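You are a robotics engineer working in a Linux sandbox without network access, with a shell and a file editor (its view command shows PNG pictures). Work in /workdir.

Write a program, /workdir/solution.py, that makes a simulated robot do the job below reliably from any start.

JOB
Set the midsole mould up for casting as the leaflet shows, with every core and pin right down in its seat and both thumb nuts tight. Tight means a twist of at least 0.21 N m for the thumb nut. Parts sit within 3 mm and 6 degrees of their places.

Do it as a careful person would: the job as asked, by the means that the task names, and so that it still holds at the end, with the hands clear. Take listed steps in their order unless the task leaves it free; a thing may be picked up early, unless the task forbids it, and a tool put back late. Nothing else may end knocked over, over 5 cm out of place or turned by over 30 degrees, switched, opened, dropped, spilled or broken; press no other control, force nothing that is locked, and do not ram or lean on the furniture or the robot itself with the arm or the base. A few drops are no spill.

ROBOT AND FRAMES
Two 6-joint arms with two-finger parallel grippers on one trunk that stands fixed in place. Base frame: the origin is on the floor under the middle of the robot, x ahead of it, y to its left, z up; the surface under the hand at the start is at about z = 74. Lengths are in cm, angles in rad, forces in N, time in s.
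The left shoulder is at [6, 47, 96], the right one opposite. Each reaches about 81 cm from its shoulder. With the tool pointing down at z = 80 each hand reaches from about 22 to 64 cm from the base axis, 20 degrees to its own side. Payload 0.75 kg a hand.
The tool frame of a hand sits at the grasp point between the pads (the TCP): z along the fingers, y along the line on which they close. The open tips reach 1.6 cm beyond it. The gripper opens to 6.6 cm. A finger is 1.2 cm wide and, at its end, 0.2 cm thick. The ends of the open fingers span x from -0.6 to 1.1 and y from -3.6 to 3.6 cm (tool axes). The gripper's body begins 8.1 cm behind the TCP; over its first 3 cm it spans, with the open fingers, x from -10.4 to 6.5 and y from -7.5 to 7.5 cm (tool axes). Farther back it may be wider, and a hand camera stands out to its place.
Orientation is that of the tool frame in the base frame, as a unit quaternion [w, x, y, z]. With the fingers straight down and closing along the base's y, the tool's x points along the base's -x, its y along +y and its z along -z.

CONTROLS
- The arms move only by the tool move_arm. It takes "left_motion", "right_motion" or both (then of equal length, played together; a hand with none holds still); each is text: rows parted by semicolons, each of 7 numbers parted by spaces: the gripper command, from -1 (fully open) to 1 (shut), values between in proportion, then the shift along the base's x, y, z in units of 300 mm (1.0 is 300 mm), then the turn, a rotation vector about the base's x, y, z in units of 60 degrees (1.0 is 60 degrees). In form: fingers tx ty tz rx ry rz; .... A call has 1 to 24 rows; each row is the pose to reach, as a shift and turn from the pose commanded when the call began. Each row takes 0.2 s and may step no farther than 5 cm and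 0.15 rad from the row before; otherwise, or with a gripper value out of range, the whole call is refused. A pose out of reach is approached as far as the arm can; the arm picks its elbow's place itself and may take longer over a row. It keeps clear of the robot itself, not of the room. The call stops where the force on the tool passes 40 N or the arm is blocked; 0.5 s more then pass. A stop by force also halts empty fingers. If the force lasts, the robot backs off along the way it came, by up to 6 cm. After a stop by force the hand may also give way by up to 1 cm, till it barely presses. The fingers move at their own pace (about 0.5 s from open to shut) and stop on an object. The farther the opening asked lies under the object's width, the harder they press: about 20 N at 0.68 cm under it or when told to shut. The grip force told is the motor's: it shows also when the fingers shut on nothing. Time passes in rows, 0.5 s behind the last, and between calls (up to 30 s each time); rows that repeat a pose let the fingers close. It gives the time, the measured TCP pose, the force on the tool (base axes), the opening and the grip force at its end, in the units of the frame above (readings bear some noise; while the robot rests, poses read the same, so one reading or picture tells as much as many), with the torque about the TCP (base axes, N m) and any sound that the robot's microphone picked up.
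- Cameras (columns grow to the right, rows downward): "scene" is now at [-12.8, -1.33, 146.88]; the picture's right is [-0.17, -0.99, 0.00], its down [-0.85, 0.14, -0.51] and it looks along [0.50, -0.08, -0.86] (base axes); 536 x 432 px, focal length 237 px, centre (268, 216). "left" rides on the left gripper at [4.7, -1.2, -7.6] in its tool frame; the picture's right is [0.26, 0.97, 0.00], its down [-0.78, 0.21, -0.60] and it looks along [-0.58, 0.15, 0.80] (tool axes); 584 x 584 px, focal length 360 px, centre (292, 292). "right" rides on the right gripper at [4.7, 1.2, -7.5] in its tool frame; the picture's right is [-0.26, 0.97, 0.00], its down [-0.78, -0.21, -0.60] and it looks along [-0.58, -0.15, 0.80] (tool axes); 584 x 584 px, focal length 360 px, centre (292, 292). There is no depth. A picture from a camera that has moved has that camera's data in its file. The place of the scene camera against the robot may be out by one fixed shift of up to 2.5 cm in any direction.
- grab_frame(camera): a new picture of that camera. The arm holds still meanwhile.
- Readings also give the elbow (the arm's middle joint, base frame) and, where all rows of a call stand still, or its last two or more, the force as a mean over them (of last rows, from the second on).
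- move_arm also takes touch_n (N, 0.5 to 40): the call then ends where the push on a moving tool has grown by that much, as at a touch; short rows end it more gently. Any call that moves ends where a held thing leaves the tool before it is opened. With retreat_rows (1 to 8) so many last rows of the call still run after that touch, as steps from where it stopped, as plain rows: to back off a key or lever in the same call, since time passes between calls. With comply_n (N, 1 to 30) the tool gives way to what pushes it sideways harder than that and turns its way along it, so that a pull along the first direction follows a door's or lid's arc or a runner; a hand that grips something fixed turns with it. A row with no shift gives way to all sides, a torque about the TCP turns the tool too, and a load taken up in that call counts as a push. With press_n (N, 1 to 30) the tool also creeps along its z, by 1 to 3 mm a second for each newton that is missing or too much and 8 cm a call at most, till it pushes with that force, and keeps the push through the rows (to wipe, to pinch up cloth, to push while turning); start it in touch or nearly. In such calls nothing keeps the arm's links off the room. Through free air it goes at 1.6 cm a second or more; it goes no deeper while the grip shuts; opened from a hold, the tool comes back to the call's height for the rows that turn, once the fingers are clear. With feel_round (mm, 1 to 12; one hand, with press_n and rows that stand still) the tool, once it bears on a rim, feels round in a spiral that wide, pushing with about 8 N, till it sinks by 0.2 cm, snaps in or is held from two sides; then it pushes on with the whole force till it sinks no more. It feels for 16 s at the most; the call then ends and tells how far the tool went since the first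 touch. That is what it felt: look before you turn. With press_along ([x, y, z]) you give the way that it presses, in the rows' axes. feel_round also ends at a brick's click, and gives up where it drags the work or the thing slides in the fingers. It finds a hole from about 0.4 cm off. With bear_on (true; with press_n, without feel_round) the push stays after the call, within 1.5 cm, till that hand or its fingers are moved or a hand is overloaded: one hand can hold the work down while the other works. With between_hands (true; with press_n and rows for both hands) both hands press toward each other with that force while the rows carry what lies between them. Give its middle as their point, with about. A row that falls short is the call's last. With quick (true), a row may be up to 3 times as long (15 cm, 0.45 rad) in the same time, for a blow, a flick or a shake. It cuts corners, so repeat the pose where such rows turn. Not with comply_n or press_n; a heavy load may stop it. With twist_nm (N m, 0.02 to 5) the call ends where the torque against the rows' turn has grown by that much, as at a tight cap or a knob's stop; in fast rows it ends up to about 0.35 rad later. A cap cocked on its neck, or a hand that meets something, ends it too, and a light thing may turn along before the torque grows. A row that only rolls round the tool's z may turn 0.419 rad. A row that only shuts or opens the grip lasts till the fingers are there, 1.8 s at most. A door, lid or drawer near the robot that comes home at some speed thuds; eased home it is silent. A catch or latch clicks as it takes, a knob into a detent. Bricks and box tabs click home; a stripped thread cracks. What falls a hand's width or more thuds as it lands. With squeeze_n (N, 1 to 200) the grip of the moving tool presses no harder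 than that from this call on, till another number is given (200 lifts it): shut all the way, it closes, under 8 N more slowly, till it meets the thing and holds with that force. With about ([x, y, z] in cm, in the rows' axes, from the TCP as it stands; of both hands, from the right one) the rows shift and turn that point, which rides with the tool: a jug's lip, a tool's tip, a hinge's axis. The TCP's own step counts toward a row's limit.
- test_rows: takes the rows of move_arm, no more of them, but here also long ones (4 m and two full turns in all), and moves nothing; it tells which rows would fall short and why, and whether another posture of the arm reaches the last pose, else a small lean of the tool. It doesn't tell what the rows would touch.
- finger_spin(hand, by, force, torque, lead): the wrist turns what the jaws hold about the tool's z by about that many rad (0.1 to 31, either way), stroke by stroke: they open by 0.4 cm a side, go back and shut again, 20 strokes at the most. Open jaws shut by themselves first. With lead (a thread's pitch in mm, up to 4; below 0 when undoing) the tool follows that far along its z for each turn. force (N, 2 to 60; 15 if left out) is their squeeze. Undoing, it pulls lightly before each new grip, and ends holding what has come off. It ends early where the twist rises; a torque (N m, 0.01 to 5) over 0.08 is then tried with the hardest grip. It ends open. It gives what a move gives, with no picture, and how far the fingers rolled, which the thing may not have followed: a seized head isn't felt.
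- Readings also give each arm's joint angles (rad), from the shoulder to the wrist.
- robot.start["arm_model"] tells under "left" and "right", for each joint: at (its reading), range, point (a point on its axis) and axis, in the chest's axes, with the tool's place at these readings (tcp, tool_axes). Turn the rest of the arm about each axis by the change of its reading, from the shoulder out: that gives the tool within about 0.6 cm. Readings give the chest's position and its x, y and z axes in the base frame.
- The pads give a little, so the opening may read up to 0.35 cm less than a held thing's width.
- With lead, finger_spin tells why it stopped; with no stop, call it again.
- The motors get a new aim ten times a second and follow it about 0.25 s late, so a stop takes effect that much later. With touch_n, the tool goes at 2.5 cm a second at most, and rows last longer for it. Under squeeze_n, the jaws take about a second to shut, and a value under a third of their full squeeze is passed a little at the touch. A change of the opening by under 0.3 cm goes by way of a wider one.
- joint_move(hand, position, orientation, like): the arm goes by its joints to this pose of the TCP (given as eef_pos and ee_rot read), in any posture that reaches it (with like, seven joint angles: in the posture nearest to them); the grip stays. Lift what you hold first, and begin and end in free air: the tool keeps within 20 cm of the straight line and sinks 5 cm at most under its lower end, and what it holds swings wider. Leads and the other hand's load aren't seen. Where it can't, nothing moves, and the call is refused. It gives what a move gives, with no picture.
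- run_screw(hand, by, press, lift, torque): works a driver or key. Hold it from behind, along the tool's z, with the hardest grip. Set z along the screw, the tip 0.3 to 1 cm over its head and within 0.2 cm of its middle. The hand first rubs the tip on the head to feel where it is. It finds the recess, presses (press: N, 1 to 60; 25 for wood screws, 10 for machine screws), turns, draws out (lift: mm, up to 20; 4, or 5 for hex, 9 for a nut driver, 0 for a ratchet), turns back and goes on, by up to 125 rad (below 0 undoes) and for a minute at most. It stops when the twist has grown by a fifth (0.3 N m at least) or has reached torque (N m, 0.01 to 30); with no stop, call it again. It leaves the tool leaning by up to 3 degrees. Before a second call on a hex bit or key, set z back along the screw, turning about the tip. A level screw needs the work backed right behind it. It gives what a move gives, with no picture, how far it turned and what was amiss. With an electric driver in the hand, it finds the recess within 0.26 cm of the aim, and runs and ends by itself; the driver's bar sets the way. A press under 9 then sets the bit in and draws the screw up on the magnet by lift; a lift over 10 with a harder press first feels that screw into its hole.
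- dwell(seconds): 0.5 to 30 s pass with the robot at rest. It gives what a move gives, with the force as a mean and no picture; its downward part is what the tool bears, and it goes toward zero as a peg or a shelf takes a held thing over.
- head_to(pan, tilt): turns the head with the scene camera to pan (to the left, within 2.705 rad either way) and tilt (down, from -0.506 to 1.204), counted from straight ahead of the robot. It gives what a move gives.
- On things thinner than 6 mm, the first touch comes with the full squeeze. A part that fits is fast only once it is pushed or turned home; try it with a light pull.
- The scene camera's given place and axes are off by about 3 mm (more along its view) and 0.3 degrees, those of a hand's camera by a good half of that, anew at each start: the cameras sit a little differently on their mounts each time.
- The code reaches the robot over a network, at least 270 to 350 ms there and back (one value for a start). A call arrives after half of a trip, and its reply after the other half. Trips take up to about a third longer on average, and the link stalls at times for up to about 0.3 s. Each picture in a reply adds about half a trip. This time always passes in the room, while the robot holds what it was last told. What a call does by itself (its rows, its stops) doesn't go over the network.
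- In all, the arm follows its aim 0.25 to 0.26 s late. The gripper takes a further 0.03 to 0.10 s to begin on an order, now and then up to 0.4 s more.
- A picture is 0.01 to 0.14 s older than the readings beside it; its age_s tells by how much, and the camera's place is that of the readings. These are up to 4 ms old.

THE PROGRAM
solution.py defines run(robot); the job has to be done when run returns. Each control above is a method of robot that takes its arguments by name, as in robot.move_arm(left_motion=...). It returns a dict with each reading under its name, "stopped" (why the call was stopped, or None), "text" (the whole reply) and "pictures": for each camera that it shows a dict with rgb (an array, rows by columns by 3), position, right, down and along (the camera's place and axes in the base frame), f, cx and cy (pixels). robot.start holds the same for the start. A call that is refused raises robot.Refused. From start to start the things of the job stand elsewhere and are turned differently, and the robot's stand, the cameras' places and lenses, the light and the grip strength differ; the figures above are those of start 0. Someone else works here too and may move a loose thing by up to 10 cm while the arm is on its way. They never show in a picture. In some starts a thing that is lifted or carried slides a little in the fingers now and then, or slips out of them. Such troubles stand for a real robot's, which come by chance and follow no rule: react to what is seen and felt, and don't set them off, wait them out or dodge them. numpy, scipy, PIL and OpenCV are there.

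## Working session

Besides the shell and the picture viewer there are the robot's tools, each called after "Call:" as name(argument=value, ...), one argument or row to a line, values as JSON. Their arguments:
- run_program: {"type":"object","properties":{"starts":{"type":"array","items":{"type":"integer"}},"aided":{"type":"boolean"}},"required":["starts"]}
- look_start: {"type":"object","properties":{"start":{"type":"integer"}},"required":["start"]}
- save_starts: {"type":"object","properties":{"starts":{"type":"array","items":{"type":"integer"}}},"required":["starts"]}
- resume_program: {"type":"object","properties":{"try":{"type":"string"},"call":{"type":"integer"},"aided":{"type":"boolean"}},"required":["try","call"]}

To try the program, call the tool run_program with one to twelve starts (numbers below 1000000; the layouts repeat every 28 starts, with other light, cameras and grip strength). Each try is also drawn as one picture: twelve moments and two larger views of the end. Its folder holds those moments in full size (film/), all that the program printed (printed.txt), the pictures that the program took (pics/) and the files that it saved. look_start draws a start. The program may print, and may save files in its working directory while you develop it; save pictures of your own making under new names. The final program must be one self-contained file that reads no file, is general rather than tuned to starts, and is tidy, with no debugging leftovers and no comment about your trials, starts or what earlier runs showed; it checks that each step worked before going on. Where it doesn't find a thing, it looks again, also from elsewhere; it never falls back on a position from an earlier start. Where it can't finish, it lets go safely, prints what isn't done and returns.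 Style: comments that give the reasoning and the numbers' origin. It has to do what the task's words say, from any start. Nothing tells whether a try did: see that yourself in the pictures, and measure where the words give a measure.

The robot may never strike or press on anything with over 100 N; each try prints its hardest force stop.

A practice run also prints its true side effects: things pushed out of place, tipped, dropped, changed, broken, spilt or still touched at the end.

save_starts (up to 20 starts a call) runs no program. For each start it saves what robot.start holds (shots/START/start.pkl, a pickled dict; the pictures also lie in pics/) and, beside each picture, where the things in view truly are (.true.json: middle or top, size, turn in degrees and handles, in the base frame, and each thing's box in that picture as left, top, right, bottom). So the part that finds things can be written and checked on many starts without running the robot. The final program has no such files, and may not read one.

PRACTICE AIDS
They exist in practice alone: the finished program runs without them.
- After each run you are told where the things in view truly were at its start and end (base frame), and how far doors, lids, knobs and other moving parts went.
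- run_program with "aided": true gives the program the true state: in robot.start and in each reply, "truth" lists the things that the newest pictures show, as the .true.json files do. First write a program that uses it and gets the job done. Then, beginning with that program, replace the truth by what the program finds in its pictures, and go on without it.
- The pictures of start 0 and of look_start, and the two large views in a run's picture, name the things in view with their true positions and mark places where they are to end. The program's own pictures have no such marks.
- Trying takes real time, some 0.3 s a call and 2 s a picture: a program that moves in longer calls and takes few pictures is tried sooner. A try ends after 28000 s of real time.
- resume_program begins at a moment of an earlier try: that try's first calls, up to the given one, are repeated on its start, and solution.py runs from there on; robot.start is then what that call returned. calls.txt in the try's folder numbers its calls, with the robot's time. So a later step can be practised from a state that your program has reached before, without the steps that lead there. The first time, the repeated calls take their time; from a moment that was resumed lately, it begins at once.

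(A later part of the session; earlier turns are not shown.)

```bash
cd /workdir; cat src/25_parts* src/50_bench*
```

```text
# ---------------------------------------------------------------- the loose parts and their rack

class Kind:
    """A sort of part. Its frame lies in the middle of its foot, with x along its length.

    body is the piece that the fingers take, at one of the heights in holds, and stem a piece below it. rim is the
    border of the top face and marks are other edges on that face. period is the turn after which the part looks the
    same (0 if round). rests names the ways in which it can lie on a level surface."""

    def __init__(self, name, hue, body, holds=(), rim=None, stem=None, marks=None, period=0.0, rests=("upright",)):
        self.name, self.hue, self.body, self.rim, self.stem, self.period = name, hue, body, rim, stem, period
        self.holds, self.colour = holds, MIXES[hue]
        self.marks = np.zeros((0, 14)) if marks is None else marks
        self.length, self.width = np.ptp(body.points[:, :2], axis=0)
        self.neck, self.height = body.points[:, 2].min(), body.points[:, 2].max()
        self.solids = [body] if stem is None else [body, stem]
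        self.hulls = [solid.blunted() for solid in self.solids]
        self.dots = np.vstack([hull.dots(1.2) for hull in self.hulls])
        ways = {"upright": np.eye(4), "lying": pose(UP * self.width / 2, rotm((np.pi / 2, 0, 0))),
                "upside down": pose(UP * self.height, rotm((np.pi, 0, 0)))}
        self.rests = [ways[way] for way in rests]
        self.turns = np.array([upright((0, 0, 0), yaw) for yaw in np.arange(0, 6.28, period or np.pi / 16)])

    def edges(self, eye):
        steel = self.hue == "steel"
        outline, stem = self.body.outline(eye, self.colour, either=steel), np.zeros((0, 14))
        if self.stem is not None:
            stem = self.stem.outline(eye, GREY, either=True) if self.hue == "red" else self.stem.outline(eye, self.colour)
            stem = stem[np.isinf(self.body.hit(eye, stem[:, :3] - eye, 0.05))]
            outline = outline[np.isinf(self.stem.hit(eye, outline[:, :3] - eye, 0.05))]
        if eye[2] < self.height + 0.5:
            return np.vstack([outline, stem])

        def frontal(table):
            """A wall seen at a grazing angle mirrors the bench, and then the rim above it looks like the outline."""
            outward = -unit(table[:, 6:9] * [1, 1, 0])
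            return np.clip(((unit(eye - table[:, :3]) * outward).sum(1) - 0.2) / 0.3, 0, 1)

        lower = (outline[:, 2] < (self.neck + self.height) / 2) & (np.abs(outline[:, 5]) < 0.7)
        outline[lower, 12] *= frontal(outline[lower])
        rim = facing(self.rim, eye, -1.0)
        crease = frontal(rim) > 0.3
        rim[:, 9:12], rim[:, 13] = np.where(crease[:, None], 0.5, self.colour), crease | steel
        rim[:, 12] = 0.6
        return np.vstack([outline[outline[:, 12] > 0.05], stem, rim, self.marks])


class Plate(Kind):
    def edges(self, eye):
        return np.vstack([unhidden(PLATE_TOP, eye, [PLATE_HANDLE], 0.1),
                          facing(HANDLE_FOOT, eye, 0.5), facing(HANDLE_TOP, eye, -0.5)])


def oval_core(name, hue, a, b):
    """Both ends are chamfered by 0.1 over 0.24."""
    angle = np.arange(48) * np.pi / 24
    body = Solid(np.vstack([np.c_[(a - less) * np.cos(angle), (b - less) * np.sin(angle), np.full(48, z)]
                            for less, z in ((0.1, 0.0), (0.0, 0.25), (0.0, 1.97), (0.11, 2.2))]))
    return Kind(name, hue, body, (1.5, 1.1), ring(0, 0, 2.2, a - 0.11, b - 0.11, 56, -1), period=np.pi,
                rests=("upright", "lying"))


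ARCH = Kind("arch core", "brass", box((-1.28, 1.28), (-0.68, 0.68), (0.02, 1.28)), (1.1,),
            frame((-1.25, 1.25), (-0.65, 0.65), 1.3, 0.15, -1), period=np.pi)
BALL = oval_core("ball core", "green", 1.49, 1.39)
HEEL = oval_core("heel core", "blue", 1.285, 1.09)
GUIDE = Kind("guide pin", "steel", lathe([(0.4, 0.0), (0.6, 0.38), (0.6, 4.02), (0.4, 4.4)], sides=32), (3.3, 2.6),
             ring(0, 0, 4.4, 0.4, None, 18, -1), rests=("lying", "upright"))
PLATE = Plate("cover plate", "steel", PLATE_HANDLE, (2.3,), stem=PLATE_SLAB, period=2 * np.pi)
NUT = Kind("thumb nut", "brass", lathe([(1.465, 0.5), (1.465, 1.5)]), (1.15, 0.85), ring(0, 0, 1.5, 1.465, None, 48, -1),
           lathe([(0.8, 0.0), (0.8, 0.5)], sides=16), ring(0, 0, 1.5, 0.42, count=24),
           rests=("upright", "upside down", "lying"))
PIN = Kind("core pin", "red", lathe([(0.63, 2.15), (0.63, 3.37), (0.52, 3.48)], sides=32), (3.0, 2.7),
           ring(0, 0, 3.48, 0.52, None, 20, -1), lathe([(0.08, 0.0), (0.25, 0.35), (0.25, 2.15)], sides=16),
           rests=("lying", "upside down"))
BUSH = Kind("sprue bush", "brass", lathe([(1.1, 0.85), (1.1, 2.2)]), (1.75, 1.35), ring(0, 0, 2.2, 1.1, None, 40, -1),
            lathe([(0.5, 0.0), (0.5, 0.85)], sides=16), ring(0, 0, 2.2, 0.5, count=24),
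            rests=("upright", "upside down", "lying"))
THREAD = 0.77               # how high a nut stands over the plate when it is just set on its stud
PITCH = 0.125
COLOURED = [ARCH, BALL, HEEL, NUT, PIN, BUSH]

# What a patch of colour stands for until it has been seen from near by.
LUMPS = {hue: Kind("something " + hue, hue, lathe([(1.3, 0.0), (1.3, 2.0)], sides=8)) for hue in MIXES}

# The rack's frame lies in the middle of its top face, with x toward the end that holds the guide pins.
RACK_HEIGHT = 2.4
RACK_BLOCK = box((-9.8, 9.8), (-4.4, 4.4), (-RACK_HEIGHT, 0.0))
RACK_TABS = box((-11.8, 11.8), (-1.0, 1.0), (-RACK_HEIGHT, -1.7))
RACK_PLACES = ([(PIN, (x, y, -PIN.neck)) for x in (-7.6, -3.8, 0.0) for y in (-2.2, 2.2)] +
               [(GUIDE, (x, y, -1.6)) for x, y in ((7.6, -2.2), (7.6, 2.2), (3.8, 2.2))])
RACK_TOP = frame((-9.8, 9.8), (-4.4, 4.4), 0, 0.4)
RACK_CREASE = frame((-9.8, 9.8), (-4.4, 4.4), 0, 0.4, -1, weight=0.5)
RACK_FOOT = frame((-9.8, 9.8), (-4.4, 4.4), -RACK_HEIGHT, 0.5, weight=0.7)
RACK_HOLE = ring(3.8, -2.2, 0, 0.55, count=24)


def rack_edges(eye):
    return np.vstack([facing(RACK_TOP, eye, -0.01), facing(RACK_FOOT, eye, 2.0), facing(RACK_CREASE, eye, -2.0),
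                      RACK_HOLE])


# ---------------------------------------------------------------- what is where

class Part:
    def __init__(self, kind, T, vague=False, racked=False):
        self.kind, self.T, self.racked = kind, T, racked
        self.vague = vague          # not yet seen from near by
        self.loose = True           # neither in a hand nor in its seat
        self.yaw_doubt = 0.3
        self.failures = 0

    @property
    def middle(self):
        return apply(self.T, self.kind.body.middle)

    @property
    def hulls(self):
        return [hull.at(self.T) for hull in self.kind.hulls]


def resting(T, centre, shift, height, lean, yaw):
    """A covariance for a shape at T from doubts along and about the bench's axes through a centre."""
    A = adjoint(inv(T) @ pose(centre))
    return A @ spread(shift, shift, height, lean, lean, yaw) @ A.T


def scattered(T, reach, step, yaws=(0.0,)):
    offsets = np.arange(-reach, reach + 1e-6, step)
    return [pose((x, y, 0)) @ pose(T[:3, 3], rotm(UP * yaw) @ T[:3, :3]) for x in offsets for y in offsets for yaw in yaws]


def levelled(T, height):
    return upright((*T[:2, 3], height), yaw_of(T))


class Bench:
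    """All that is known of the things on the bench."""

    def __init__(self):
        self.mould = self.rack = self.leaflet = self.top = None
        self.rack_known = False     # from near by
        self.parts = []

    def solids(self, without=None, block=(MOULD_BLOCK,)):
        return ([solid.at(self.mould) for solid in [*block, MOULD_BASE, *STUD_SOLIDS]] +
                [RACK_BLOCK.at(self.rack), RACK_TABS.at(self.rack), LEAFLET_WEDGE.at(self.leaflet)] +
                [hull for part in self.parts if part is not without for hull in part.hulls])

    def screens(self, part):
        """What may hide a part. Bodies that it would stand in are left out, but for those with holes for it."""
        return [solid for solid in self.solids(part, MOULD_PIECES) if solid.radius > 5 or solid.gap(part.middle) > 0.7]

    def surfaces(self, without=None):
        """The bodies that are wide enough for a part to lie on."""
        return [solid for solid in self.solids(without) if 8 < solid.radius < 20]

    def level_under(self, point, without=None):
        tops = [(solid.points[:, 2].max(), solid) for solid in self.surfaces(without)]
        level = max([BENCH] + [top for top, solid in tops if solid.gap(np.r_[point[:2], top - 0.1]) < 0])
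        x, y, _ = apply(inv(self.mould), point)
        if level < self.mould[2, 3] + 0.1 and cv2.pointPolygonTest(CAVITY_OUTLINE, (x, y), False) > 0:
            return self.mould[2, 3] + FLOOR
        return level

    def bears(self, points):
        """Whether the bench's top lies under all these points."""
        cells = np.round((np.atleast_2d(points)[:, :2] - View.GRID[0, 0]) / 0.4).astype(int)
        return (cells >= 0).all() and (cells < self.top.shape[::-1]).all() and self.top[cells[:, 1], cells[:, 0]].all()

    # ---- from the head's camera

    @staticmethod
    def locate(view, shape, level, height, taken=()):
        """The best place for a large flat thing, other than those taken; None if nothing is like it."""
        fits = []
        for T in view.search(shape, level, height):
            for start in (T, T @ upright((0, 0, 0), np.pi)):
                if all(apart(start, other) > 9 for other in taken):
                    fits.append(view.fit(shape, start, spread(1, 1, 0.3, 0.005, 0.005, 0.06), rounds=((3, 0.8),) * 3))
        best = max(fits, key=lambda fit: fit.count, default=None)
        return levelled(best.T, height) if best is not None and best.share > 0.4 else None

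    def lay_out(self, view):
        """Finds the mould, the bench's outline, the leaflet and the rack; tells whether mould and rack were there."""
        self.mould = self.locate(view, mould_edges, 0, BENCH + MOULD_HEIGHT)
        if self.mould is None:
            return False
        # The bench is the piece of its colour round the mould, with the holes filled that the things make in it.
        # Its legs are darker.
        green = view.from_above(view.hue("bench").astype(np.uint8), BENCH) > 0
        light = view.from_above(view.blurred(0.9)[..., 1], BENCH)
        near = np.linalg.norm(View.GRID - self.mould[:2, 3], axis=-1) < 25
        if not (green & near).any():
            return False
        green &= light > 0.7 * np.median(light[green & near])
        _, pieces = cv2.connectedComponents(cv2.morphologyEx(green.astype(np.uint8), cv2.MORPH_OPEN, np.ones((7, 7))))
        piece = np.isin(pieces, pieces[near & (pieces > 0)]).astype(np.uint8)
        top = cv2.fillConvexPoly(np.zeros_like(piece), cv2.convexHull(cv2.findNonZero(piece)), 1)
        self.top = cv2.erode(top, np.ones((7, 7))) > 0
        # The leaflet faces the robot from behind the mould. Unseen, it is taken to stand as near as it could.
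        behind = upright((self.mould[0, 3] + 8, self.mould[1, 3], BENCH), -np.pi / 2)
        poses = [T for T in scattered(behind, 24, 1.0, np.arange(-0.4, 0.41, 0.05)) if T[0, 3] >= behind[0, 3] - 1]
        fits = [view.fit(lambda eye: LEAFLET_EDGES, T, spread(1, 1, 0.5, 0.02, 0.005, 0.05), rounds=View.NARROW)
                for T in view.best_of(lambda eye: LEAFLET_EDGES, poses, 1.5, 5, 3.0)]
        best = max(fits, key=lambda fit: fit.count)
        self.leaflet = levelled(best.T, BENCH) if best.share > 0.5 else behind
        return self.find_rack(view)

    def find_rack(self, view):
        """The black rack is told from the black hands by the crowd of red heads at one end of it."""
        height = BENCH + RACK_HEIGHT
        heads = [view.on_level(pixel, height + 0.9) for pixel, _ in view.patches(view.hue("red"), 2)]
        heads = np.array([head for head in heads if self.bears(head) and
                          np.isinf(LEAFLET_WEDGE.at(self.leaflet).hit(view.camera[:3, 3], head - view.camera[:3, 3]))])
        if len(heads) < 2:
            return False
        close = np.linalg.norm(heads - heads[:, None], axis=-1) < 9.5
        crowd = heads[close[close.sum(1).argmax()]].mean(0)
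        among = pose(-np.mean([place for kind, place in RACK_PLACES if kind is PIN], axis=0) * (1, 1, 0))
        fits = []
        for yaw in np.arange(0, 6.28, np.pi / 4):
            poses = scattered(upright((*crowd[:2], height), yaw), 2.0, 0.5, np.arange(-0.4, 0.41, 0.05)) @ among
            fits += [view.fit(rack_edges, T, spread(1, 1, 0.3, 0.005, 0.005, 0.06), rounds=View.NARROW)
                     for T in view.best_of(rack_edges, poses, 1.2, 2, 1.5)]
        best = max(fits, key=lambda fit: fit.count)
        if best.share < 0.35:
            return False
        self.rack = levelled(best.T, height)
        self.parts = [Part(kind, self.rack @ pose(place), racked=True) for kind, place in RACK_PLACES]
        return True

    def move_rack(self, T):
        for part in self.parts:
            if part.racked:
                part.T = T @ inv(self.rack) @ part.T
        self.rack = T

    def find_plate(self, view):
        T = self.locate(view, PLATE.edges, PLATE_THICKNESS, BENCH, [self.mould, self.rack])
        if T is not None:
            self.parts = [part for part in self.parts if part.kind is not PLATE] + [Part(PLATE, T, vague=True)]

    # ---- small parts

    def shows(self, view, points, without=None):
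        """Which of these points a picture shows in the open."""
        pixels, depth = view.project(points), apply(inv(view.camera), points)[:, 2]
        view.depth = view.hand
        shown = view.inside(pixels, 25) & view.in_sight(pixels, depth) & (depth > 5)
        for solid in self.solids(without):
            shown &= ~solid.hides(points, view.camera[:3, 3], 0.3) | (solid.gap(points) < 0.3)
        return shown

    def shows_part(self, view, part):
        crown = 0.4 * np.array([(0, 0, 1), (1, 0, 1), (-1, 0, 1), (0, 1, 1), (0, -1, 1)])
        return apart(view.camera, part.T) < 40 and self.shows(view, part.middle + crown, part).all()

    def ground(self, view, pixel):
        """The point that a patch of colour stands for, and the level under it; None for the leaflet's pictures and
        for what lies off the bench."""
        eye, end = view.camera[:3, 3], view.on_level(pixel, BENCH)
        share = min([1.0] + [solid.hit(eye, end - eye) for solid in self.surfaces()])
        board = LEAFLET_WEDGE.at(self.leaflet).hit(eye, end - eye, 0.5)
        if board < share and (1 - board) * (eye[2] - BENCH) > 2.8:
            return None
        level = self.level_under(eye + (share + 0.002) * (end - eye))
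        point = view.on_level(pixel, level + 0.9)
        return (point, level) if self.bears(point) else None

    def notice(self, view):
        """Drops the loose parts that a picture shows to be gone, and adds those that have turned up."""
        eye = view.camera[:3, 3]
        for hue in ("red", "brass", "blue", "green"):
            patches = view.patches(view.hue(hue))

            def belongs(pixel, part):
                """The head's camera may be 2 cm off, that of a hand a few mm."""
                distance = np.linalg.norm(part.middle - eye)
                ray = unit(view.camera[:3, :3] @ view.rays(pixel))
                leeway = 0.02 * distance + (1.5 if part.vague else 0.0)
                return np.linalg.norm(np.cross(ray, part.middle - eye)) < part.kind.body.radius * 0.8 + leeway

            for part in [part for part in self.parts if part.kind.hue == hue and part.loose]:
                if self.shows_part(view, part) and not any(belongs(pixel, part) for pixel, _ in patches):
                    self.parts.remove(part)
            for pixel, area in sorted(patches, key=lambda patch: -patch[1]):
                owners = [part for part in self.parts if part.kind.hue == hue and belongs(pixel, part)]
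                ground = self.ground(view, pixel) if all(part.vague for part in owners) else None
                if ground is None:
                    continue
                point, level = ground
                if not 0.5 < area * (apply(inv(view.camera), point)[2] / view.f) ** 2 < 20:
                    continue
                for owner in owners:
                    self.parts.remove(owner)
                lump = Part(LUMPS[hue], upright((*point[:2], level)), vague=True)
                lump.failures = max([0] + [owner.failures for owner in owners])
                part = self.identify(view, hue, pixel, level) if self.shows_part(view, lump) else None
                if part is not None or level < BENCH + 1:
                    self.parts.append(part or lump)

    def likeness(self, view, kind, fit, mask):
        """From 0 to 1: how well a fit's edges lie, and how well it covers the patch of its colour."""
        cover = view.cover([solid.at(fit.T) for solid in ([kind.body] if kind is PIN else kind.solids)])
        near = cv2.dilate(cover.astype(np.uint8), np.ones((25, 25))) > 0
        return (fit.share + (cover & mask).sum() / ((cover | mask & near).sum() + 1)) / 2

    def identify(self, view, hue, pixel, level):
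        """The part that a patch of colour is, trying each kind in its usual way of lying first."""
        view.blocked_by([solid for solid in self.solids(block=MOULD_PIECES) if solid.radius > 5])
        best, most = None, 0.62
        for way in range(3):
            for kind in [kind for kind in COLOURED + [GUIDE] if kind.hue == hue and way < len(kind.rests)]:
                rest = kind.rests[way]
                middle = apply(rest, kind.body.middle)
                centre = view.on_level(pixel, level + middle[2])
                span = 2 * np.pi if abs(rest[2, 2]) < 0.5 else kind.period or 0.1
                for yaw in np.arange(0, span - 0.01, np.pi / 8):
                    T = upright(centre, yaw) @ pose(-middle) @ rest
                    fit = view.fit(kind.edges, T, resting(T, centre, 0.5, 0.04, 0.005, 0.3), rounds=View.WIDE[1:])
                    likeness = self.likeness(view, kind, fit, view.hue(hue)) - 0.03 * way
                    if likeness > most:
                        best, most = Part(kind, fit.T), likeness
            if most > 0.8:
                break
        return best

    def measure(self, view, part, doubt, reach=1.2):
        """Fits a loose part anew, up to reach from where it was. Tells whether it was there."""
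        kind, T = part.kind, part.T
        view.blocked_by(self.screens(part))
        starts = [T] + view.best_of(kind.edges, scattered(T, reach, reach / 8), 2.0, 3, 0.4)
        fit = view.best_fit(kind.edges, T, doubt + resting(T, part.middle, reach / 2, 0.04, 0.005, part.yaw_doubt), starts)
        if fit.share < 0.5:
            return False
        part.T, part.vague = fit.T, False
        part.yaw_doubt = np.sqrt(fit.T[2, :3] @ fit.cov[3:, 3:] @ fit.T[2, :3] + 0.01 ** 2)
        return True
```

```bash
cd /workdir; cat src/60_plan*; cat dev/build.py dev/dbg.py dev/spy.py dev/lib.py
```

```text
# ---------------------------------------------------------------- choosing how to hold and where to look from

SPARE = 1.1                 # how much wider than a part the fingers open


def tool_axes(tilt, azimuth=0.0):
    """Fingers down, leaning by tilt toward the azimuth; the camera is on the side away from it."""
    return rotm(UP * azimuth) @ rotm((0, -tilt, 0)) @ np.diag([-1.0, 1.0, -1.0])


def hand_dots(arm, opening):
    """Points on the fingers and on the rest of the hand, in the tool's frame."""
    return finger_dots(opening), arm.body


def clearance(T, dots, solids, level=-np.inf):
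    """The least gap between the hand at T and some solids. The fingers aren't tested against what stays under the
    level; the body, whose shape is known less well, counts as 0.5 cm larger."""
    fingers, body = (apply(T, points) for points in dots)
    least = 5.0
    for solid in solids:
        top = solid.points[:, 2].max()
        for points, larger in ((body, 0.5), (fingers, 0.0))[:1 + (top > level + 0.1)]:
            points = points[points[:, 2] < top + least + larger]
            if len(points):
                least = min(least, solid.gap(points).min() - larger)
    return min(least, body[:, 2].min() - BENCH - 0.5)


class Grips:
    """The ways to hold a kind of part: tool poses in its frame, with the width between the pads and a cost."""

    def __init__(self, kind):
        # The fingers close across the part's length, turned by one of these angles. An oval is so nearly round that
        # friction holds it at any angle.
        closings = {ARCH: [0, np.pi / 2], PLATE: [np.pi / 2, -np.pi / 2]}.get(
            kind, np.arange(-3, 5) * np.pi / 8 if kind.period else [0])
        ways = [(closing, rank, tilt, depth) for closing in closings for rank in range(len(kind.holds))
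                for tilt in np.arange(-36, 36) * np.pi / 36 for depth in (0.8, 0.5, 0.25, 0.0)]
        self.poses = np.array([pose((*kind.body.middle[:2], kind.holds[rank]), tool_axes(tilt, closing)) @
                               pose(UP * depth - TIP) for closing, rank, tilt, depth in ways])
        self.widths = np.ptp(kind.body.points @ self.poses[:, :3, 1].T, axis=0)
        self.costs = np.array([0.6 * abs(np.sin(closing)) + abs(np.sin(2 * closing)) + 0.4 * rank + 2 * (0.8 - depth) ** 2
                               for closing, rank, _, depth in ways])


class Site:
    """A pose of a part, as a place where one arm takes it or leaves it. Each grip can be used in every turn that
    leaves the part looking the same."""

    def __init__(self, bench, arm, part, T, grips, rise=3.5, wanted=None):
        kind = part.kind
        self.arm, self.T, self.grips, self.turns, self.known = arm, T, grips, kind.turns, {}
        self.solids = bench.solids(part)
        self.level = bench.level_under(apply(T, kind.body.middle), part)
        if kind is PLATE:
            self.solids, self.level = self.solids + [PLATE_SLAB.at(T)], T[2, 3] + PLATE_THICKNESS
        self.tools = T @ kind.turns @ grips.poses[:, None]
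        upward, height = self.tools[..., 2, :3], self.tools[..., 2, 3]
        floor = (height + upward @ TIP - 0.49 * np.abs(upward[..., 0]) - self.level -
                 (grips.widths[:, None] / 2 + 0.9) * np.abs(upward[..., 1]))
        likely = (floor > 0.28) & (upward[..., 2] < -0.45)
        if wanted is not None:
            likely &= wanted[:, None]
        tools = self.tools[likely]
        # Tilted a little with the camera low, the hand sees a part's foot and the hole under it.
        tilt = -np.arcsin(tools[:, 2, 0])
        self.costs = np.full(floor.shape, np.inf)
        self.costs[likely] = (arm.strain(arm.joints_for(tools)) + 0.2 * arm.strain(arm.joints_for(raised(tools, rise))) +
                              np.where(tilt > 0.25, 2.0, 4.0) * (tilt - 0.25) ** 2 +
                              8 * np.maximum(0.55 - floor[likely], 0) ** 2)
        self.bounds = self.costs.min(1)
        # The cavity is wide enough for the fingers, so its walls don't count.
        if abs(self.level - bench.mould[2, 3] - FLOOR) < 0.01:
            self.level -= FLOOR

    def best(self, grip):
        """The cost of a grip in its best turn, and that turn."""
        if grip not in self.known:
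            dots, best = hand_dots(self.arm, self.grips.widths[grip] + SPARE), (np.inf, None)
            for turn in np.argsort(self.costs[grip]):
                if self.costs[grip, turn] >= best[0]:
                    break
                gap = clearance(self.tools[grip, turn], dots, self.solids, self.level)
                cost = self.costs[grip, turn] + 6 * max(0.9 - gap, 0) ** 2
                if gap > 0.1 and cost < best[0]:
                    best = cost, self.turns[turn]
            self.known[grip] = best
        return self.known[grip]


class Move:
    """The cheapest way for one arm to take a part from one site to another, if there is one below a limit."""

    def __init__(self, part, source, target, limit=np.inf):
        self.part, self.arm, self.cost, self.final = part, source.arm, np.inf, True
        self.level = source.level
        grips = source.grips
        bounds = grips.costs + source.bounds + target.bounds
        for grip in np.argsort(bounds):
            if bounds[grip] >= min(self.cost, limit):
                break
            (leave, leave_turn) = target.best(grip)
            if leave < np.inf and grips.costs[grip] + leave + source.best(grip)[0] < min(self.cost, limit):
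                take, take_turn = source.best(grip)
                self.cost = grips.costs[grip] + leave + take
                self.grip, self.width = grips.poses[grip], grips.widths[grip]
                self.take_turn, self.leave_turn, self.goal = take_turn, leave_turn, target.T @ leave_turn


def free_spots(bench, part, near):
    """Poses in which a part could lie on the open bench, spot by spot outward from a point."""
    kind, solids = part.kind, bench.solids(part)
    for spot in sorted(scattered(upright((*near, BENCH)), 21, 3.0), key=lambda T: np.linalg.norm(T[:2, 3] - near)):
        poses = []
        for rest in kind.rests:
            span = 2 * np.pi if abs(rest[2, 2]) < 0.5 else kind.period or 0.1
            for yaw in np.arange(0, span - 0.01, np.pi / 6):
                T = spot @ upright((0, 0, 0), yaw_of(bench.mould) + yaw) @ rest
                dots = apply(T, kind.dots)
                if bench.bears(dots) and min(solid.gap(dots).min() for solid in solids) > (1.8 if kind is PLATE else 3):
                    poses.append(T)
        if poses:
            yield poses


def plan_move(bench, arms, parts, goal, rise):
    """The next move toward a goal for one of some like parts: straight there if that is handy enough, else to a spot
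    on the bench where either hand can take it in another way."""
    grips = Grips(parts[0].kind)
    best, least, ends = None, np.inf, []
    for part in parts:
        sources = [Site(bench, arm, part, part.T, grips) for arm in arms]
        targets = [Site(bench, arm, part, goal, grips, rise) for arm in arms]
        ends += [(part, source, target) for source in sources for target in targets
                 if source.bounds.min() + target.bounds.min() < np.inf]
        for source, target in zip(sources, targets):
            move = Move(part, source, target, least - 2 * part.failures)
            if move.cost < np.inf:
                best, least = move, move.cost + 2 * part.failures
    for part, source, target in sorted(ends, key=lambda end: end[1].bounds.min() + end[2].bounds.min()):
        # Setting a part down and taking it again is only worth it where it spares much awkwardness.
        extra = 4 + 2 * part.failures
        # Each arm works most easily about 27 cm ahead of its shoulder and as far inward.
        near = np.mean([site.arm.chain.shoulder[:2] * (1, 0.43) + (27, 0) for site in (source, target)], axis=0)
        for count, poses in zip(range(10), free_spots(bench, part, near)):
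            if source.bounds.min() + target.bounds.min() + extra >= least or (count >= 3 and least < np.inf):
                break
            for T in poses:
                first = Move(part, source, Site(bench, source.arm, part, T, grips, wanted=source.bounds < np.inf),
                             least - extra - target.bounds.min())
                if first.cost < np.inf:
                    second = Move(part, Site(bench, target.arm, part, T, grips, wanted=target.bounds < np.inf), target,
                                  least - extra - first.cost)
                    if second.cost < np.inf:
                        best, least, first.final = first, first.cost + second.cost + extra, False
    return best


def plan_aside(bench, arm):
    """Where the part in the hand can be put down on the bench, with the grip that it has."""
    part, dots = arm.load, hand_dots(arm, arm.width + SPARE)
    for poses in free_spots(bench, part, arm.chain.shoulder[:2] * (1, 0.55) + (30, 0)):
        poses = (np.array(poses)[:, None] @ part.kind.turns).reshape(-1, 4, 4)
        tools = poses @ inv(arm.held)
        costs = arm.strain(arm.joints_for(tools)) + 3 * (1 + tools[:, 2, 2])
        for k in np.argsort(costs)[:np.isfinite(costs).sum()]:
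            if apply(tools[k], dots[0])[:, 2].min() > BENCH and clearance(tools[k], dots, bench.solids(part)) > 0.5:
                return poses[k]
    raise Missing(f"there is no room to put the {part.kind.name} down")


def swung(T, centre, turns):
    """The poses that T takes when it is turned about the vertical through a centre."""
    return np.array([upright(centre, turn) @ pose(-centre) @ T for turn in turns])


def plan_stroke(bench, arm, nut, centre, opening):
    """The tool's pose at the beginning of a clockwise stroke on a nut that is down, and the stroke's angle. The nut
    has eight flats, so a stroke is a whole number of eighths."""
    dots, solids, choices = hand_dots(arm, opening), bench.solids(nut), []
    for eighths in (4, 3, 2):
        span = eighths * np.pi / 4
        for tilt in np.arange(0, 1.0, 0.1):
            for middle in arm.bearing(centre) + np.arange(-1.2, 1.21, 0.15):
                # The fingers' ends stay 0.45 over the plate and reach a little past the stud.
                T = pose(centre + UP * (0.55 + 0.25 * np.sin(tilt) + 0.35 * np.cos(tilt)),
                         tool_axes(tilt, middle + span / 2)) @ pose(0.35 * UP - TIP)
                poses = swung(T, centre, np.linspace(0.1, -span - 0.1, 9))
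                strain = arm.strain(arm.joints_for(np.array([poses, raised(poses, THREAD + 0.3)])))
                choices.append((strain.max() + 3 * tilt ** 2 + 0.4 * (4 - eighths), T, span, poses))
    for cost, T, span, poses in sorted(choices, key=lambda choice: choice[0]):
        if cost < np.inf and min(clearance(P, dots, solids, centre[2]) for P in poses) > 0.45:
            return T, span
    raise Missing("there is no room to turn the thumb nut")


def viewpoint(bench, arm, point, distance, slant=0.8, side=0.0):
    """A cost and a tool pose from which the hand's camera sees a point. The line of sight should lean by slant from
    the vertical and be turned by side from the arm's own bearing."""
    solids, dots, choices = bench.solids(), hand_dots(arm, arm.FULL_WIDTH), []
    for tilt in np.arange(-0.2, 0.9, 0.15):
        for turn in np.arange(-1.5, 1.6, 0.25):
            for lower in (0.0, 0.25):
                for further in (1.0, 1.25, 1.6):
                    axes = tool_axes(tilt, arm.bearing(point) + turn)
                    sight = axes @ rotm((0, lower, 0)) @ arm.mount[:3, 2]
                    choices.append((pose(point - further * distance * sight - axes @ arm.mount[:3, 3], axes),
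                                    6 * (np.arccos(-sight[2]) - slant) ** 2 + 2 * (turn - side) ** 2 + lower +
                                    3 * (further - 1)))
    poses, costs = (np.array(column) for column in zip(*choices))
    costs += arm.strain(arm.joints_for(poses))
    blocks = [solid for solid in solids if solid.gap(point) > 0.8]
    for k in np.argsort(costs)[:np.isfinite(costs).sum()]:
        eye = apply(poses[k], arm.mount[:3, 3])
        if (apply(poses[k], TIP)[2] > BENCH + 4 and not any(solid.hides(point, eye, 0.6) for solid in blocks) and
                clearance(poses[k], dots, solids) > (1.8 if arm.calibrated else 4.5)):
            return costs[k], poses[k]
    return np.inf, None


def plan_way(bench, arm, goal):
    """Joint values up, across and down to a tool pose. The way is as low as is safe, so that a part that slips
    doesn't fall far."""
    here, solids = arm.tool, bench.solids(arm.load)
    fingers, body = hand_dots(arm, max(arm.width, arm.opening))
    if arm.load is not None:
        fingers = np.vstack([fingers, apply(arm.held, arm.load.kind.dots)])
    step = 3.0 if arm.load is None else 2.2

    def lifted(T, height):
        for rise in np.arange(height - T[2, 3], 0.2, -1.0):
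            if arm.joints_for(raised(T, rise))[2] > 0.45:
                return raised(T, rise)
        return T

    for height in min(here[2, 3], goal[2, 3]) + np.arange(0, 24, 1.5):
        start, end = lifted(here, height), lifted(goal, height)
        across = arm.arc(start, end, step)
        if np.isnan(across).any():
            break
        poses = [start] + [arm.tool_at(q) for q in across]
        if all(apply(T, fingers)[:, 2].min() > BENCH + 2.5 and clearance(T, (fingers, body), solids) > 1.4
               for T in poses):
            # The arm follows 0.25 s late; a row's wait at each corner keeps it from cutting them.
            up = [] if start is here else [arm.line(here, start, 1.5), arm.joints_for(start)]
            down = [] if end is goal else [across[-1], arm.line(end, goal, 1.5)]
            return np.vstack(up + [across] + down)
    raise Setback("no free way")
"""build.py [dbg [RUN N]]: concatenates src/*.py (+ dev extras) into solution.py"""
import glob,sys
src=''.join(open(f).read() for f in sorted(glob.glob('/workdir/src/*.py')))
if sys.argv[1:]:
    src+='\n\n'+open('/workdir/dev/spy.py').read()
    if sys.argv[2:]: src+='\nREPLAY=(%r,%s)\n'%(sys.argv[2],sys.argv[3])
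    for f in sys.argv[1].split(','): src+='\n'+open('/workdir/dev/'+f+'.py').read()
open('/workdir/solution.py','w').write(src)
compile(src,'solution.py','exec'); print(len(src.splitlines()),'lines')
# ---- development only: tracing
import time as _time
_T = []; _S = {}
def _tr(*a):
    r = _S['robot']; _T.append('%4d %5.0f ' % (r.n, r.log[-1]['out'].get('t', 0)) + ' '.join(str(x) for x in a))
    if _S.get('echo'): print(_T[-1])
def _true(kind, p):
    ts = _S['robot'].things(kind.name)
    if not ts: return ''
    t = min(ts, key=lambda t: np.linalg.norm(np.array(t['centre']) - p)); return 'TRUE %s y%d t%d' % (t['centre'], t['yaw'], t['tilt'])
def _wrap(cls, name, after=None, before=None):
    old = getattr(cls, name)
    def new(self, *a, **k):
        ctx = before(self, *a, **k) if before else None
        try: out = old(self, *a, **k)
        except Setback as e:
            if not hasattr(e, 'told'): e.told = 1; _tr('SETBACK in', name, ':', str(e)[:150])
            raise
        if after: after(self, out, ctx, *a, **k)
        return out
    setattr(cls, name, new)
def _mm(v): return np.round(np.array(v) * 10, 1)
def _desc(arm, T): return 'tilt%.2f az%.2f st%.1f' % (-np.arcsin(T[2, 0]), np.arctan2(-T[0, 1], T[1, 1]), arm.strain(arm.joints_for(T)))
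def _keep(view, what, T):
    _S['robot'].log[view.n].setdefault('fits', []).append((what, inv(view.camera) @ T)); _S['robot'].log[view.n]['depth'] = view.hand.astype(np.float16)
_fit = View.fit
def _fit2(self, shape, *a, **k):
    f = _fit(self, shape, *a, **k); f.shape = shape; self.fits = getattr(self, 'fits', []) + [f]; return f
View.fit = _fit2
def _best(view, shape, since=0):
    fs = [f for f in getattr(view, 'fits', [])[since:] if f.shape == shape]
    f = max(fs, key=lambda f: f.count) if fs else None
    return '%.2f/%d' % (f.share, f.count) if f else '-'
def _looked(s, v, c): v.n = _S['robot'].n
_wrap(Arm, 'look', _looked)
_wrap(Arm, 'learn', lambda s, o, c, view, fit, real, *a: (_tr('   learn', s.side[0], 'rack' if a else 'mould', '%.2f/%d' % (fit.share, fit.count), 'innov', _mm(c), 'rest', _mm((fit.T - real)[:3, 3])),
      _keep(view, 'rack' if a else 'mould' if fit.shape is mould_edges else 'cover plate', fit.T)), lambda s, view, fit, real, *a: (fit.T - real)[:3, 3])
_wrap(Arm, 'measure_mount', lambda s, o, c, v: _tr('   mount', s.mounted, _mm((s.mount - s.given_mount)[:3, 3])))
_wrap(Arm, 'settle', lambda s, o, c, point, goal, *a: _tr('   settle', _mm(c[1] - goal), '->', _mm(apply(s.tool, point) - goal), _S['robot'].n - c[0], 'F', s.force), lambda s, point, *a: (_S['robot'].n, apply(s.tool, point)))
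_wrap(Arm, 'shift', lambda s, o, c, point, *goals, **k: k.get('bear') and _tr('   push', _mm(apply(s.tool, point) - goals[-1]), 'goal z %.2f' % goals[-1][2], 'F', s.force, 'w', s.width, _true(s.load.kind, apply(s.tool, point)) if s.load else ''))
_wrap(Arm, 'grip', lambda s, o, c, w: w == 0 and _tr('   shut', s.width, s.reading[s.side + '_gripper_force']))
_wrap(Arm, 'send')
_wrap(Arm, 'follow', lambda s, o, c, *a, **k: k.get('bear') and _tr('   turn', 'w', s.width, 'T', s.torque, 'F', s.force, (s.reading['stopped'] or '')[:20], _true(NUT, apply(s.tool, TIP))))
_wrap(Bench, 'measure', lambda s, o, c, view, part, *a: (_tr('   measure', part.kind.name, o, _best(view, part.kind.edges), 'moved', _mm((part.T - c)[:3, 3]), 'at', part.T[:3, 3].round(1), 'yaw %.1f+-%.1f' % (np.degrees(yaw_of(part.T)), np.degrees(part.yaw_doubt)), _true(part.kind, part.middle)), _keep(view, part.kind.name, part.T)), lambda s, view, part, *a: part.T)
def _noticed(s, o, c, view):
    for p in c:
        if p not in s.parts: _tr('   gone', p.kind.name, p.T[:3, 3].round(1))
    for p in s.parts:
        if p not in c:
            _tr('   new', p.kind.name, p.T[:3, 3].round(1), 'yaw %.0f lean %.0f' % (np.degrees(yaw_of(p.T)), np.degrees(lean_of(p.T))), '' if p.vague else _true(p.kind, p.middle))
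            if not p.vague: _keep(view, p.kind.name, p.T)
_wrap(Bench, 'notice', _noticed, lambda s, view: list(s.parts))
_wrap(Bench, 'lay_out', lambda s, o, c, v: _tr('layout', o, *[(T[:3, 3].round(1), round(np.degrees(yaw_of(T)), 1)) for T in (s.mould, s.rack, s.leaflet) if T is not None]))
_wrap(Hands, 'see_load', lambda s, o, c, view: (_tr('   load', _best(view, s.arm.load.kind.edges), 'SLID' if s.arm.gripped is not c else '', 'vs grip', _mm((s.arm.held - c)[:3, 3]), 'lean %.1f yaw %.1f' % (np.degrees(lean_of(s.arm.load.T)), np.degrees(yaw_of(s.arm.load.T))), _true(s.arm.load.kind, s.arm.load.middle)), _keep(view, s.arm.load.kind.name, s.arm.load.T)), lambda s, v: s.arm.gripped)
_wrap(Hands, 'take', None, lambda s, m: _tr('TAKE', m.part.kind.name, m.arm.side, 'cost %.1f' % m.cost, _desc(m.arm, m.part.T @ m.take_turn @ m.grip), '|', _desc(m.arm, m.goal @ m.grip), 'tip', apply(m.grip, TIP).round(1), '' if m.final else 'RELAY %s' % m.goal[:2, 3].round()))
_wrap(Hands, 'insert', lambda s, o, c, g, d: _tr(' inserted'), lambda s, g, d: _tr(' insert at', (inv(s.bench.mould) @ g)[:3, 3].round(1)))
_wrap(Hands, 'view_of', None, lambda s, p, *a: _tr(' view of', np.round(p, 1), a))
_wrap(Job, 'height_in', lambda s, o, c, view, seat: (_tr('   height', seat.kind.name, None if o is None else round(o * 10, 1), _best(view, seat.kind.edges, c), 'yaw %.1f' % np.degrees(yaw_of(inv(s.bench.mould) @ seat.part.T)), _true(seat.kind, seat.part.middle)), _keep(view, seat.kind.name, s.seen @ seat.part.T)), lambda s, view, seat: len(getattr(view, 'fits', [])))
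for _n in ('lay', 'overview', 'calibrate', 'recover', 'tighten', 'wrench', 'sweep', 'confirm', 'find', 'study', 'survey'):
    _wrap(Job, _n, None, (lambda n: lambda s, *a: _tr(' ' + n) if n not in ('find', 'study', 'confirm', 'sweep') else None)(_n))
_run = run
def _job(robot):
    _S['robot'] = robot; t = _time.process_time()
    try: _run(robot)
    finally:
        open('trace.txt', 'w').write('\n'.join(_T) + '\n'); print('calls', robot.n, 'cpu %.0f' % (_time.process_time() - t), 'setbacks', sum('SETBACK' in l for l in _T))
run = spied(_job, REPLAY if 'REPLAY' in globals() else None)
# ---- development only
import pickle as _pk, glob as _gl, copy as _cp, traceback as _tb
np.set_printoptions(precision=3, suppress=True, linewidth=200)
def _strip(o):
    o = dict(o); o['pictures'] = {k: {a: b for a, b in p.items() if a != 'rgb'} for k, p in o.get('pictures', {}).items()}
    return o
class _Refused(Exception): pass
class EndOfLog(BaseException): pass
class Spy:
    """Logs every call. With replay=(run prefix, n), the first n calls are answered from that run's log."""
    def __init__(s, robot, replay=None):
        s.robot, s.log, s.n, s.old, s.upto = robot, [], 0, [], 0
        s.Refused = robot.Refused if robot else _Refused
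        if replay:
            folder = sorted(_gl.glob('/workdir/runs/' + replay[0] + '*'))[0]
            s.old = _pk.load(open(folder + '/log.pkl', 'rb')); s.upto = len(s.old) - 1 if replay[1] is None else replay[1]
            s.folder = folder
            s.start = s.load(0); s.log.append(s.old[0])
        else:
            s.start = robot.start; s.keep('start', {}, s.start)
    def load(s, n):
        e = s.old[n]; o = _cp.deepcopy(e['out'])
        for k, p in o['pictures'].items(): p['rgb'] = cv2.imdecode(e['jpg'][k], 1)
        return o
    def keep(s, name, kw, out):
        s.log.append(dict(name=name, kw=kw, out=_strip(out), jpg={k: cv2.imencode('.webp', p['rgb'], [cv2.IMWRITE_WEBP_QUALITY, 101])[1] if 0 else cv2.imencode('.png', p['rgb'], [cv2.IMWRITE_PNG_COMPRESSION, 1])[1] for k, p in out.get('pictures', {}).items()}))
    def __getattr__(s, name):
        def call(**kw):
            if s.n < s.upto:
                s.n += 1
                assert s.old[s.n]['name'] == name, (s.n, s.old[s.n]['name'], name)
                s.log.append(s.old[s.n]); return s.load(s.n)
            if s.robot is None: raise EndOfLog()
            out = getattr(s.robot, name)(**kw); s.n += 1; s.keep(name, kw, out)
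            return out
        return call
    def things(s, name):
        for e in s.log[::-1]:
            T = e['out'].get('truth'); T = T['things'] if isinstance(T, dict) else T
            got = [t for t in T or [] if t['name'] == name]
            if got: return got
        return []
    def dump(s): _pk.dump(s.log, open('log.pkl', 'wb'))
def spied(job, replay=None):
    def run(robot):
        spy = Spy(robot, replay)
        try: job(spy)
        except Exception: _tb.print_exc(file=__import__('sys').stdout)
        finally: spy.dump()
    return run
import glob,pickle,json,sys
_src=''.join(open(f).read() for f in sorted(glob.glob('/workdir/src/*.py')))
open('/tmp/all_src.py','w').write(_src)
exec(compile(_src,'/tmp/all_src.py','exec'))
np.set_printoptions(precision=3,suppress=True,linewidth=200)
def overlay(v,items,crop=None,sc=2,gamma=0.7):
    """items: (shape,T) ; returns upright BGR"""
    im=cv2.resize(np.uint8(255*(np.clip(v.rgb[...,::-1],0,255)/255)**gamma),None,fx=sc,fy=sc,interpolation=cv2.INTER_CUBIC); allp=[]
    for shape,T in items:
        M=inv(v.camera)@T; t=shape(inv(M)[:3,3]); px,n,d=v.lay(M,t); ok=(d>2)&v.inside(px)&v.in_sight(px,d)
        if ok.sum()==0: continue
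        off,w=v.seek(t[ok],px[ok],n[ok],d[ok],2.5,0.9); allp.append(px[ok])
        for u,o,ww in zip(px[ok],off,w): cv2.circle(im,tuple(((u+0.5)*sc*4-2).astype(int)),4,(0,255,0) if abs(o)<1.3 and ww>0.3 else (255,0,255),-1,shift=2)
    if crop and allp:
        c=(np.vstack(allp).min(0)+np.vstack(allp).max(0))/2*sc; im=cv2.getRectSubPix(im,(crop,crop),tuple(map(float,c)))
    return im[::-1,::-1].copy()
def sheet(ims,cols,out='/workdir/view/a.png'):
    ims=list(ims)
    while len(ims)%cols: ims.append(0*ims[0])
    cv2.imwrite(out,np.vstack([np.hstack(ims[i:i+cols]) for i in range(0,len(ims),cols)]))
def load(run):
    return pickle.load(open(sorted(glob.glob('/workdir/runs/'+run+'*'))[0]+'/log.pkl','rb'))
def view_of(e,camera=None):
    k,p=next(iter(e['out']['pictures'].items())); v=View(dict(p,rgb=cv2.imdecode(e['jpg'][k],1)))
    if camera is not None: v.camera=camera
    return v
def zoom(v,p,half=2.4,size=300,gamma=0.7,marks=()):
    c=v.project(np.array(p,float)); r=half*v.f/apply(inv(v.camera),p)[2]; s=size/(2*r)
    A=np.array([[-s,0,size/2+s*c[0]],[0,-s,size/2+s*c[1]]])
    im=cv2.warpAffine(np.uint8(255*(np.clip(v.rgb[...,::-1],0,255)/255)**gamma),A,(size,size),flags=cv2.INTER_CUBIC)
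    for P,col in marks:
        for u in v.project(P): cv2.circle(im,tuple(((A@np.r_[u,1])*4).astype(int)),4,col,-1,shift=2)
    return im
def scatter(x,y,title='',size=280,c=None):
    im=np.full((size,size,3),255,np.uint8); x=np.array(x); y=np.array(y); lx,hx,ly,hy=x.min(),x.max()+1e-9,y.min(),y.max()+1e-9
    P=lambda a,b:(int(10+(a-lx)/(hx-lx)*(size-20)),int(size-15-(b-ly)/(hy-ly)*(size-45)))
    cv2.line(im,P(0,ly),P(0,hy),(200,200,200)); cv2.line(im,P(lx,0),P(hx,0),(200,200,200))
    for i,(a,b) in enumerate(zip(x,y)):
        s=i/len(x) if c is None else c[i]; cv2.circle(im,P(a,b),2,(int(255*(1-s)),0,int(255*s)),-1)
    cv2.putText(im,title,(2,12),0,0.42,(0,0,0)); cv2.putText(im,'x %.1f..%.1f y %.2f..%.2f'%(lx,hx,ly,hy),(2,size-3),0,0.4,(0,90,0)); return im
```

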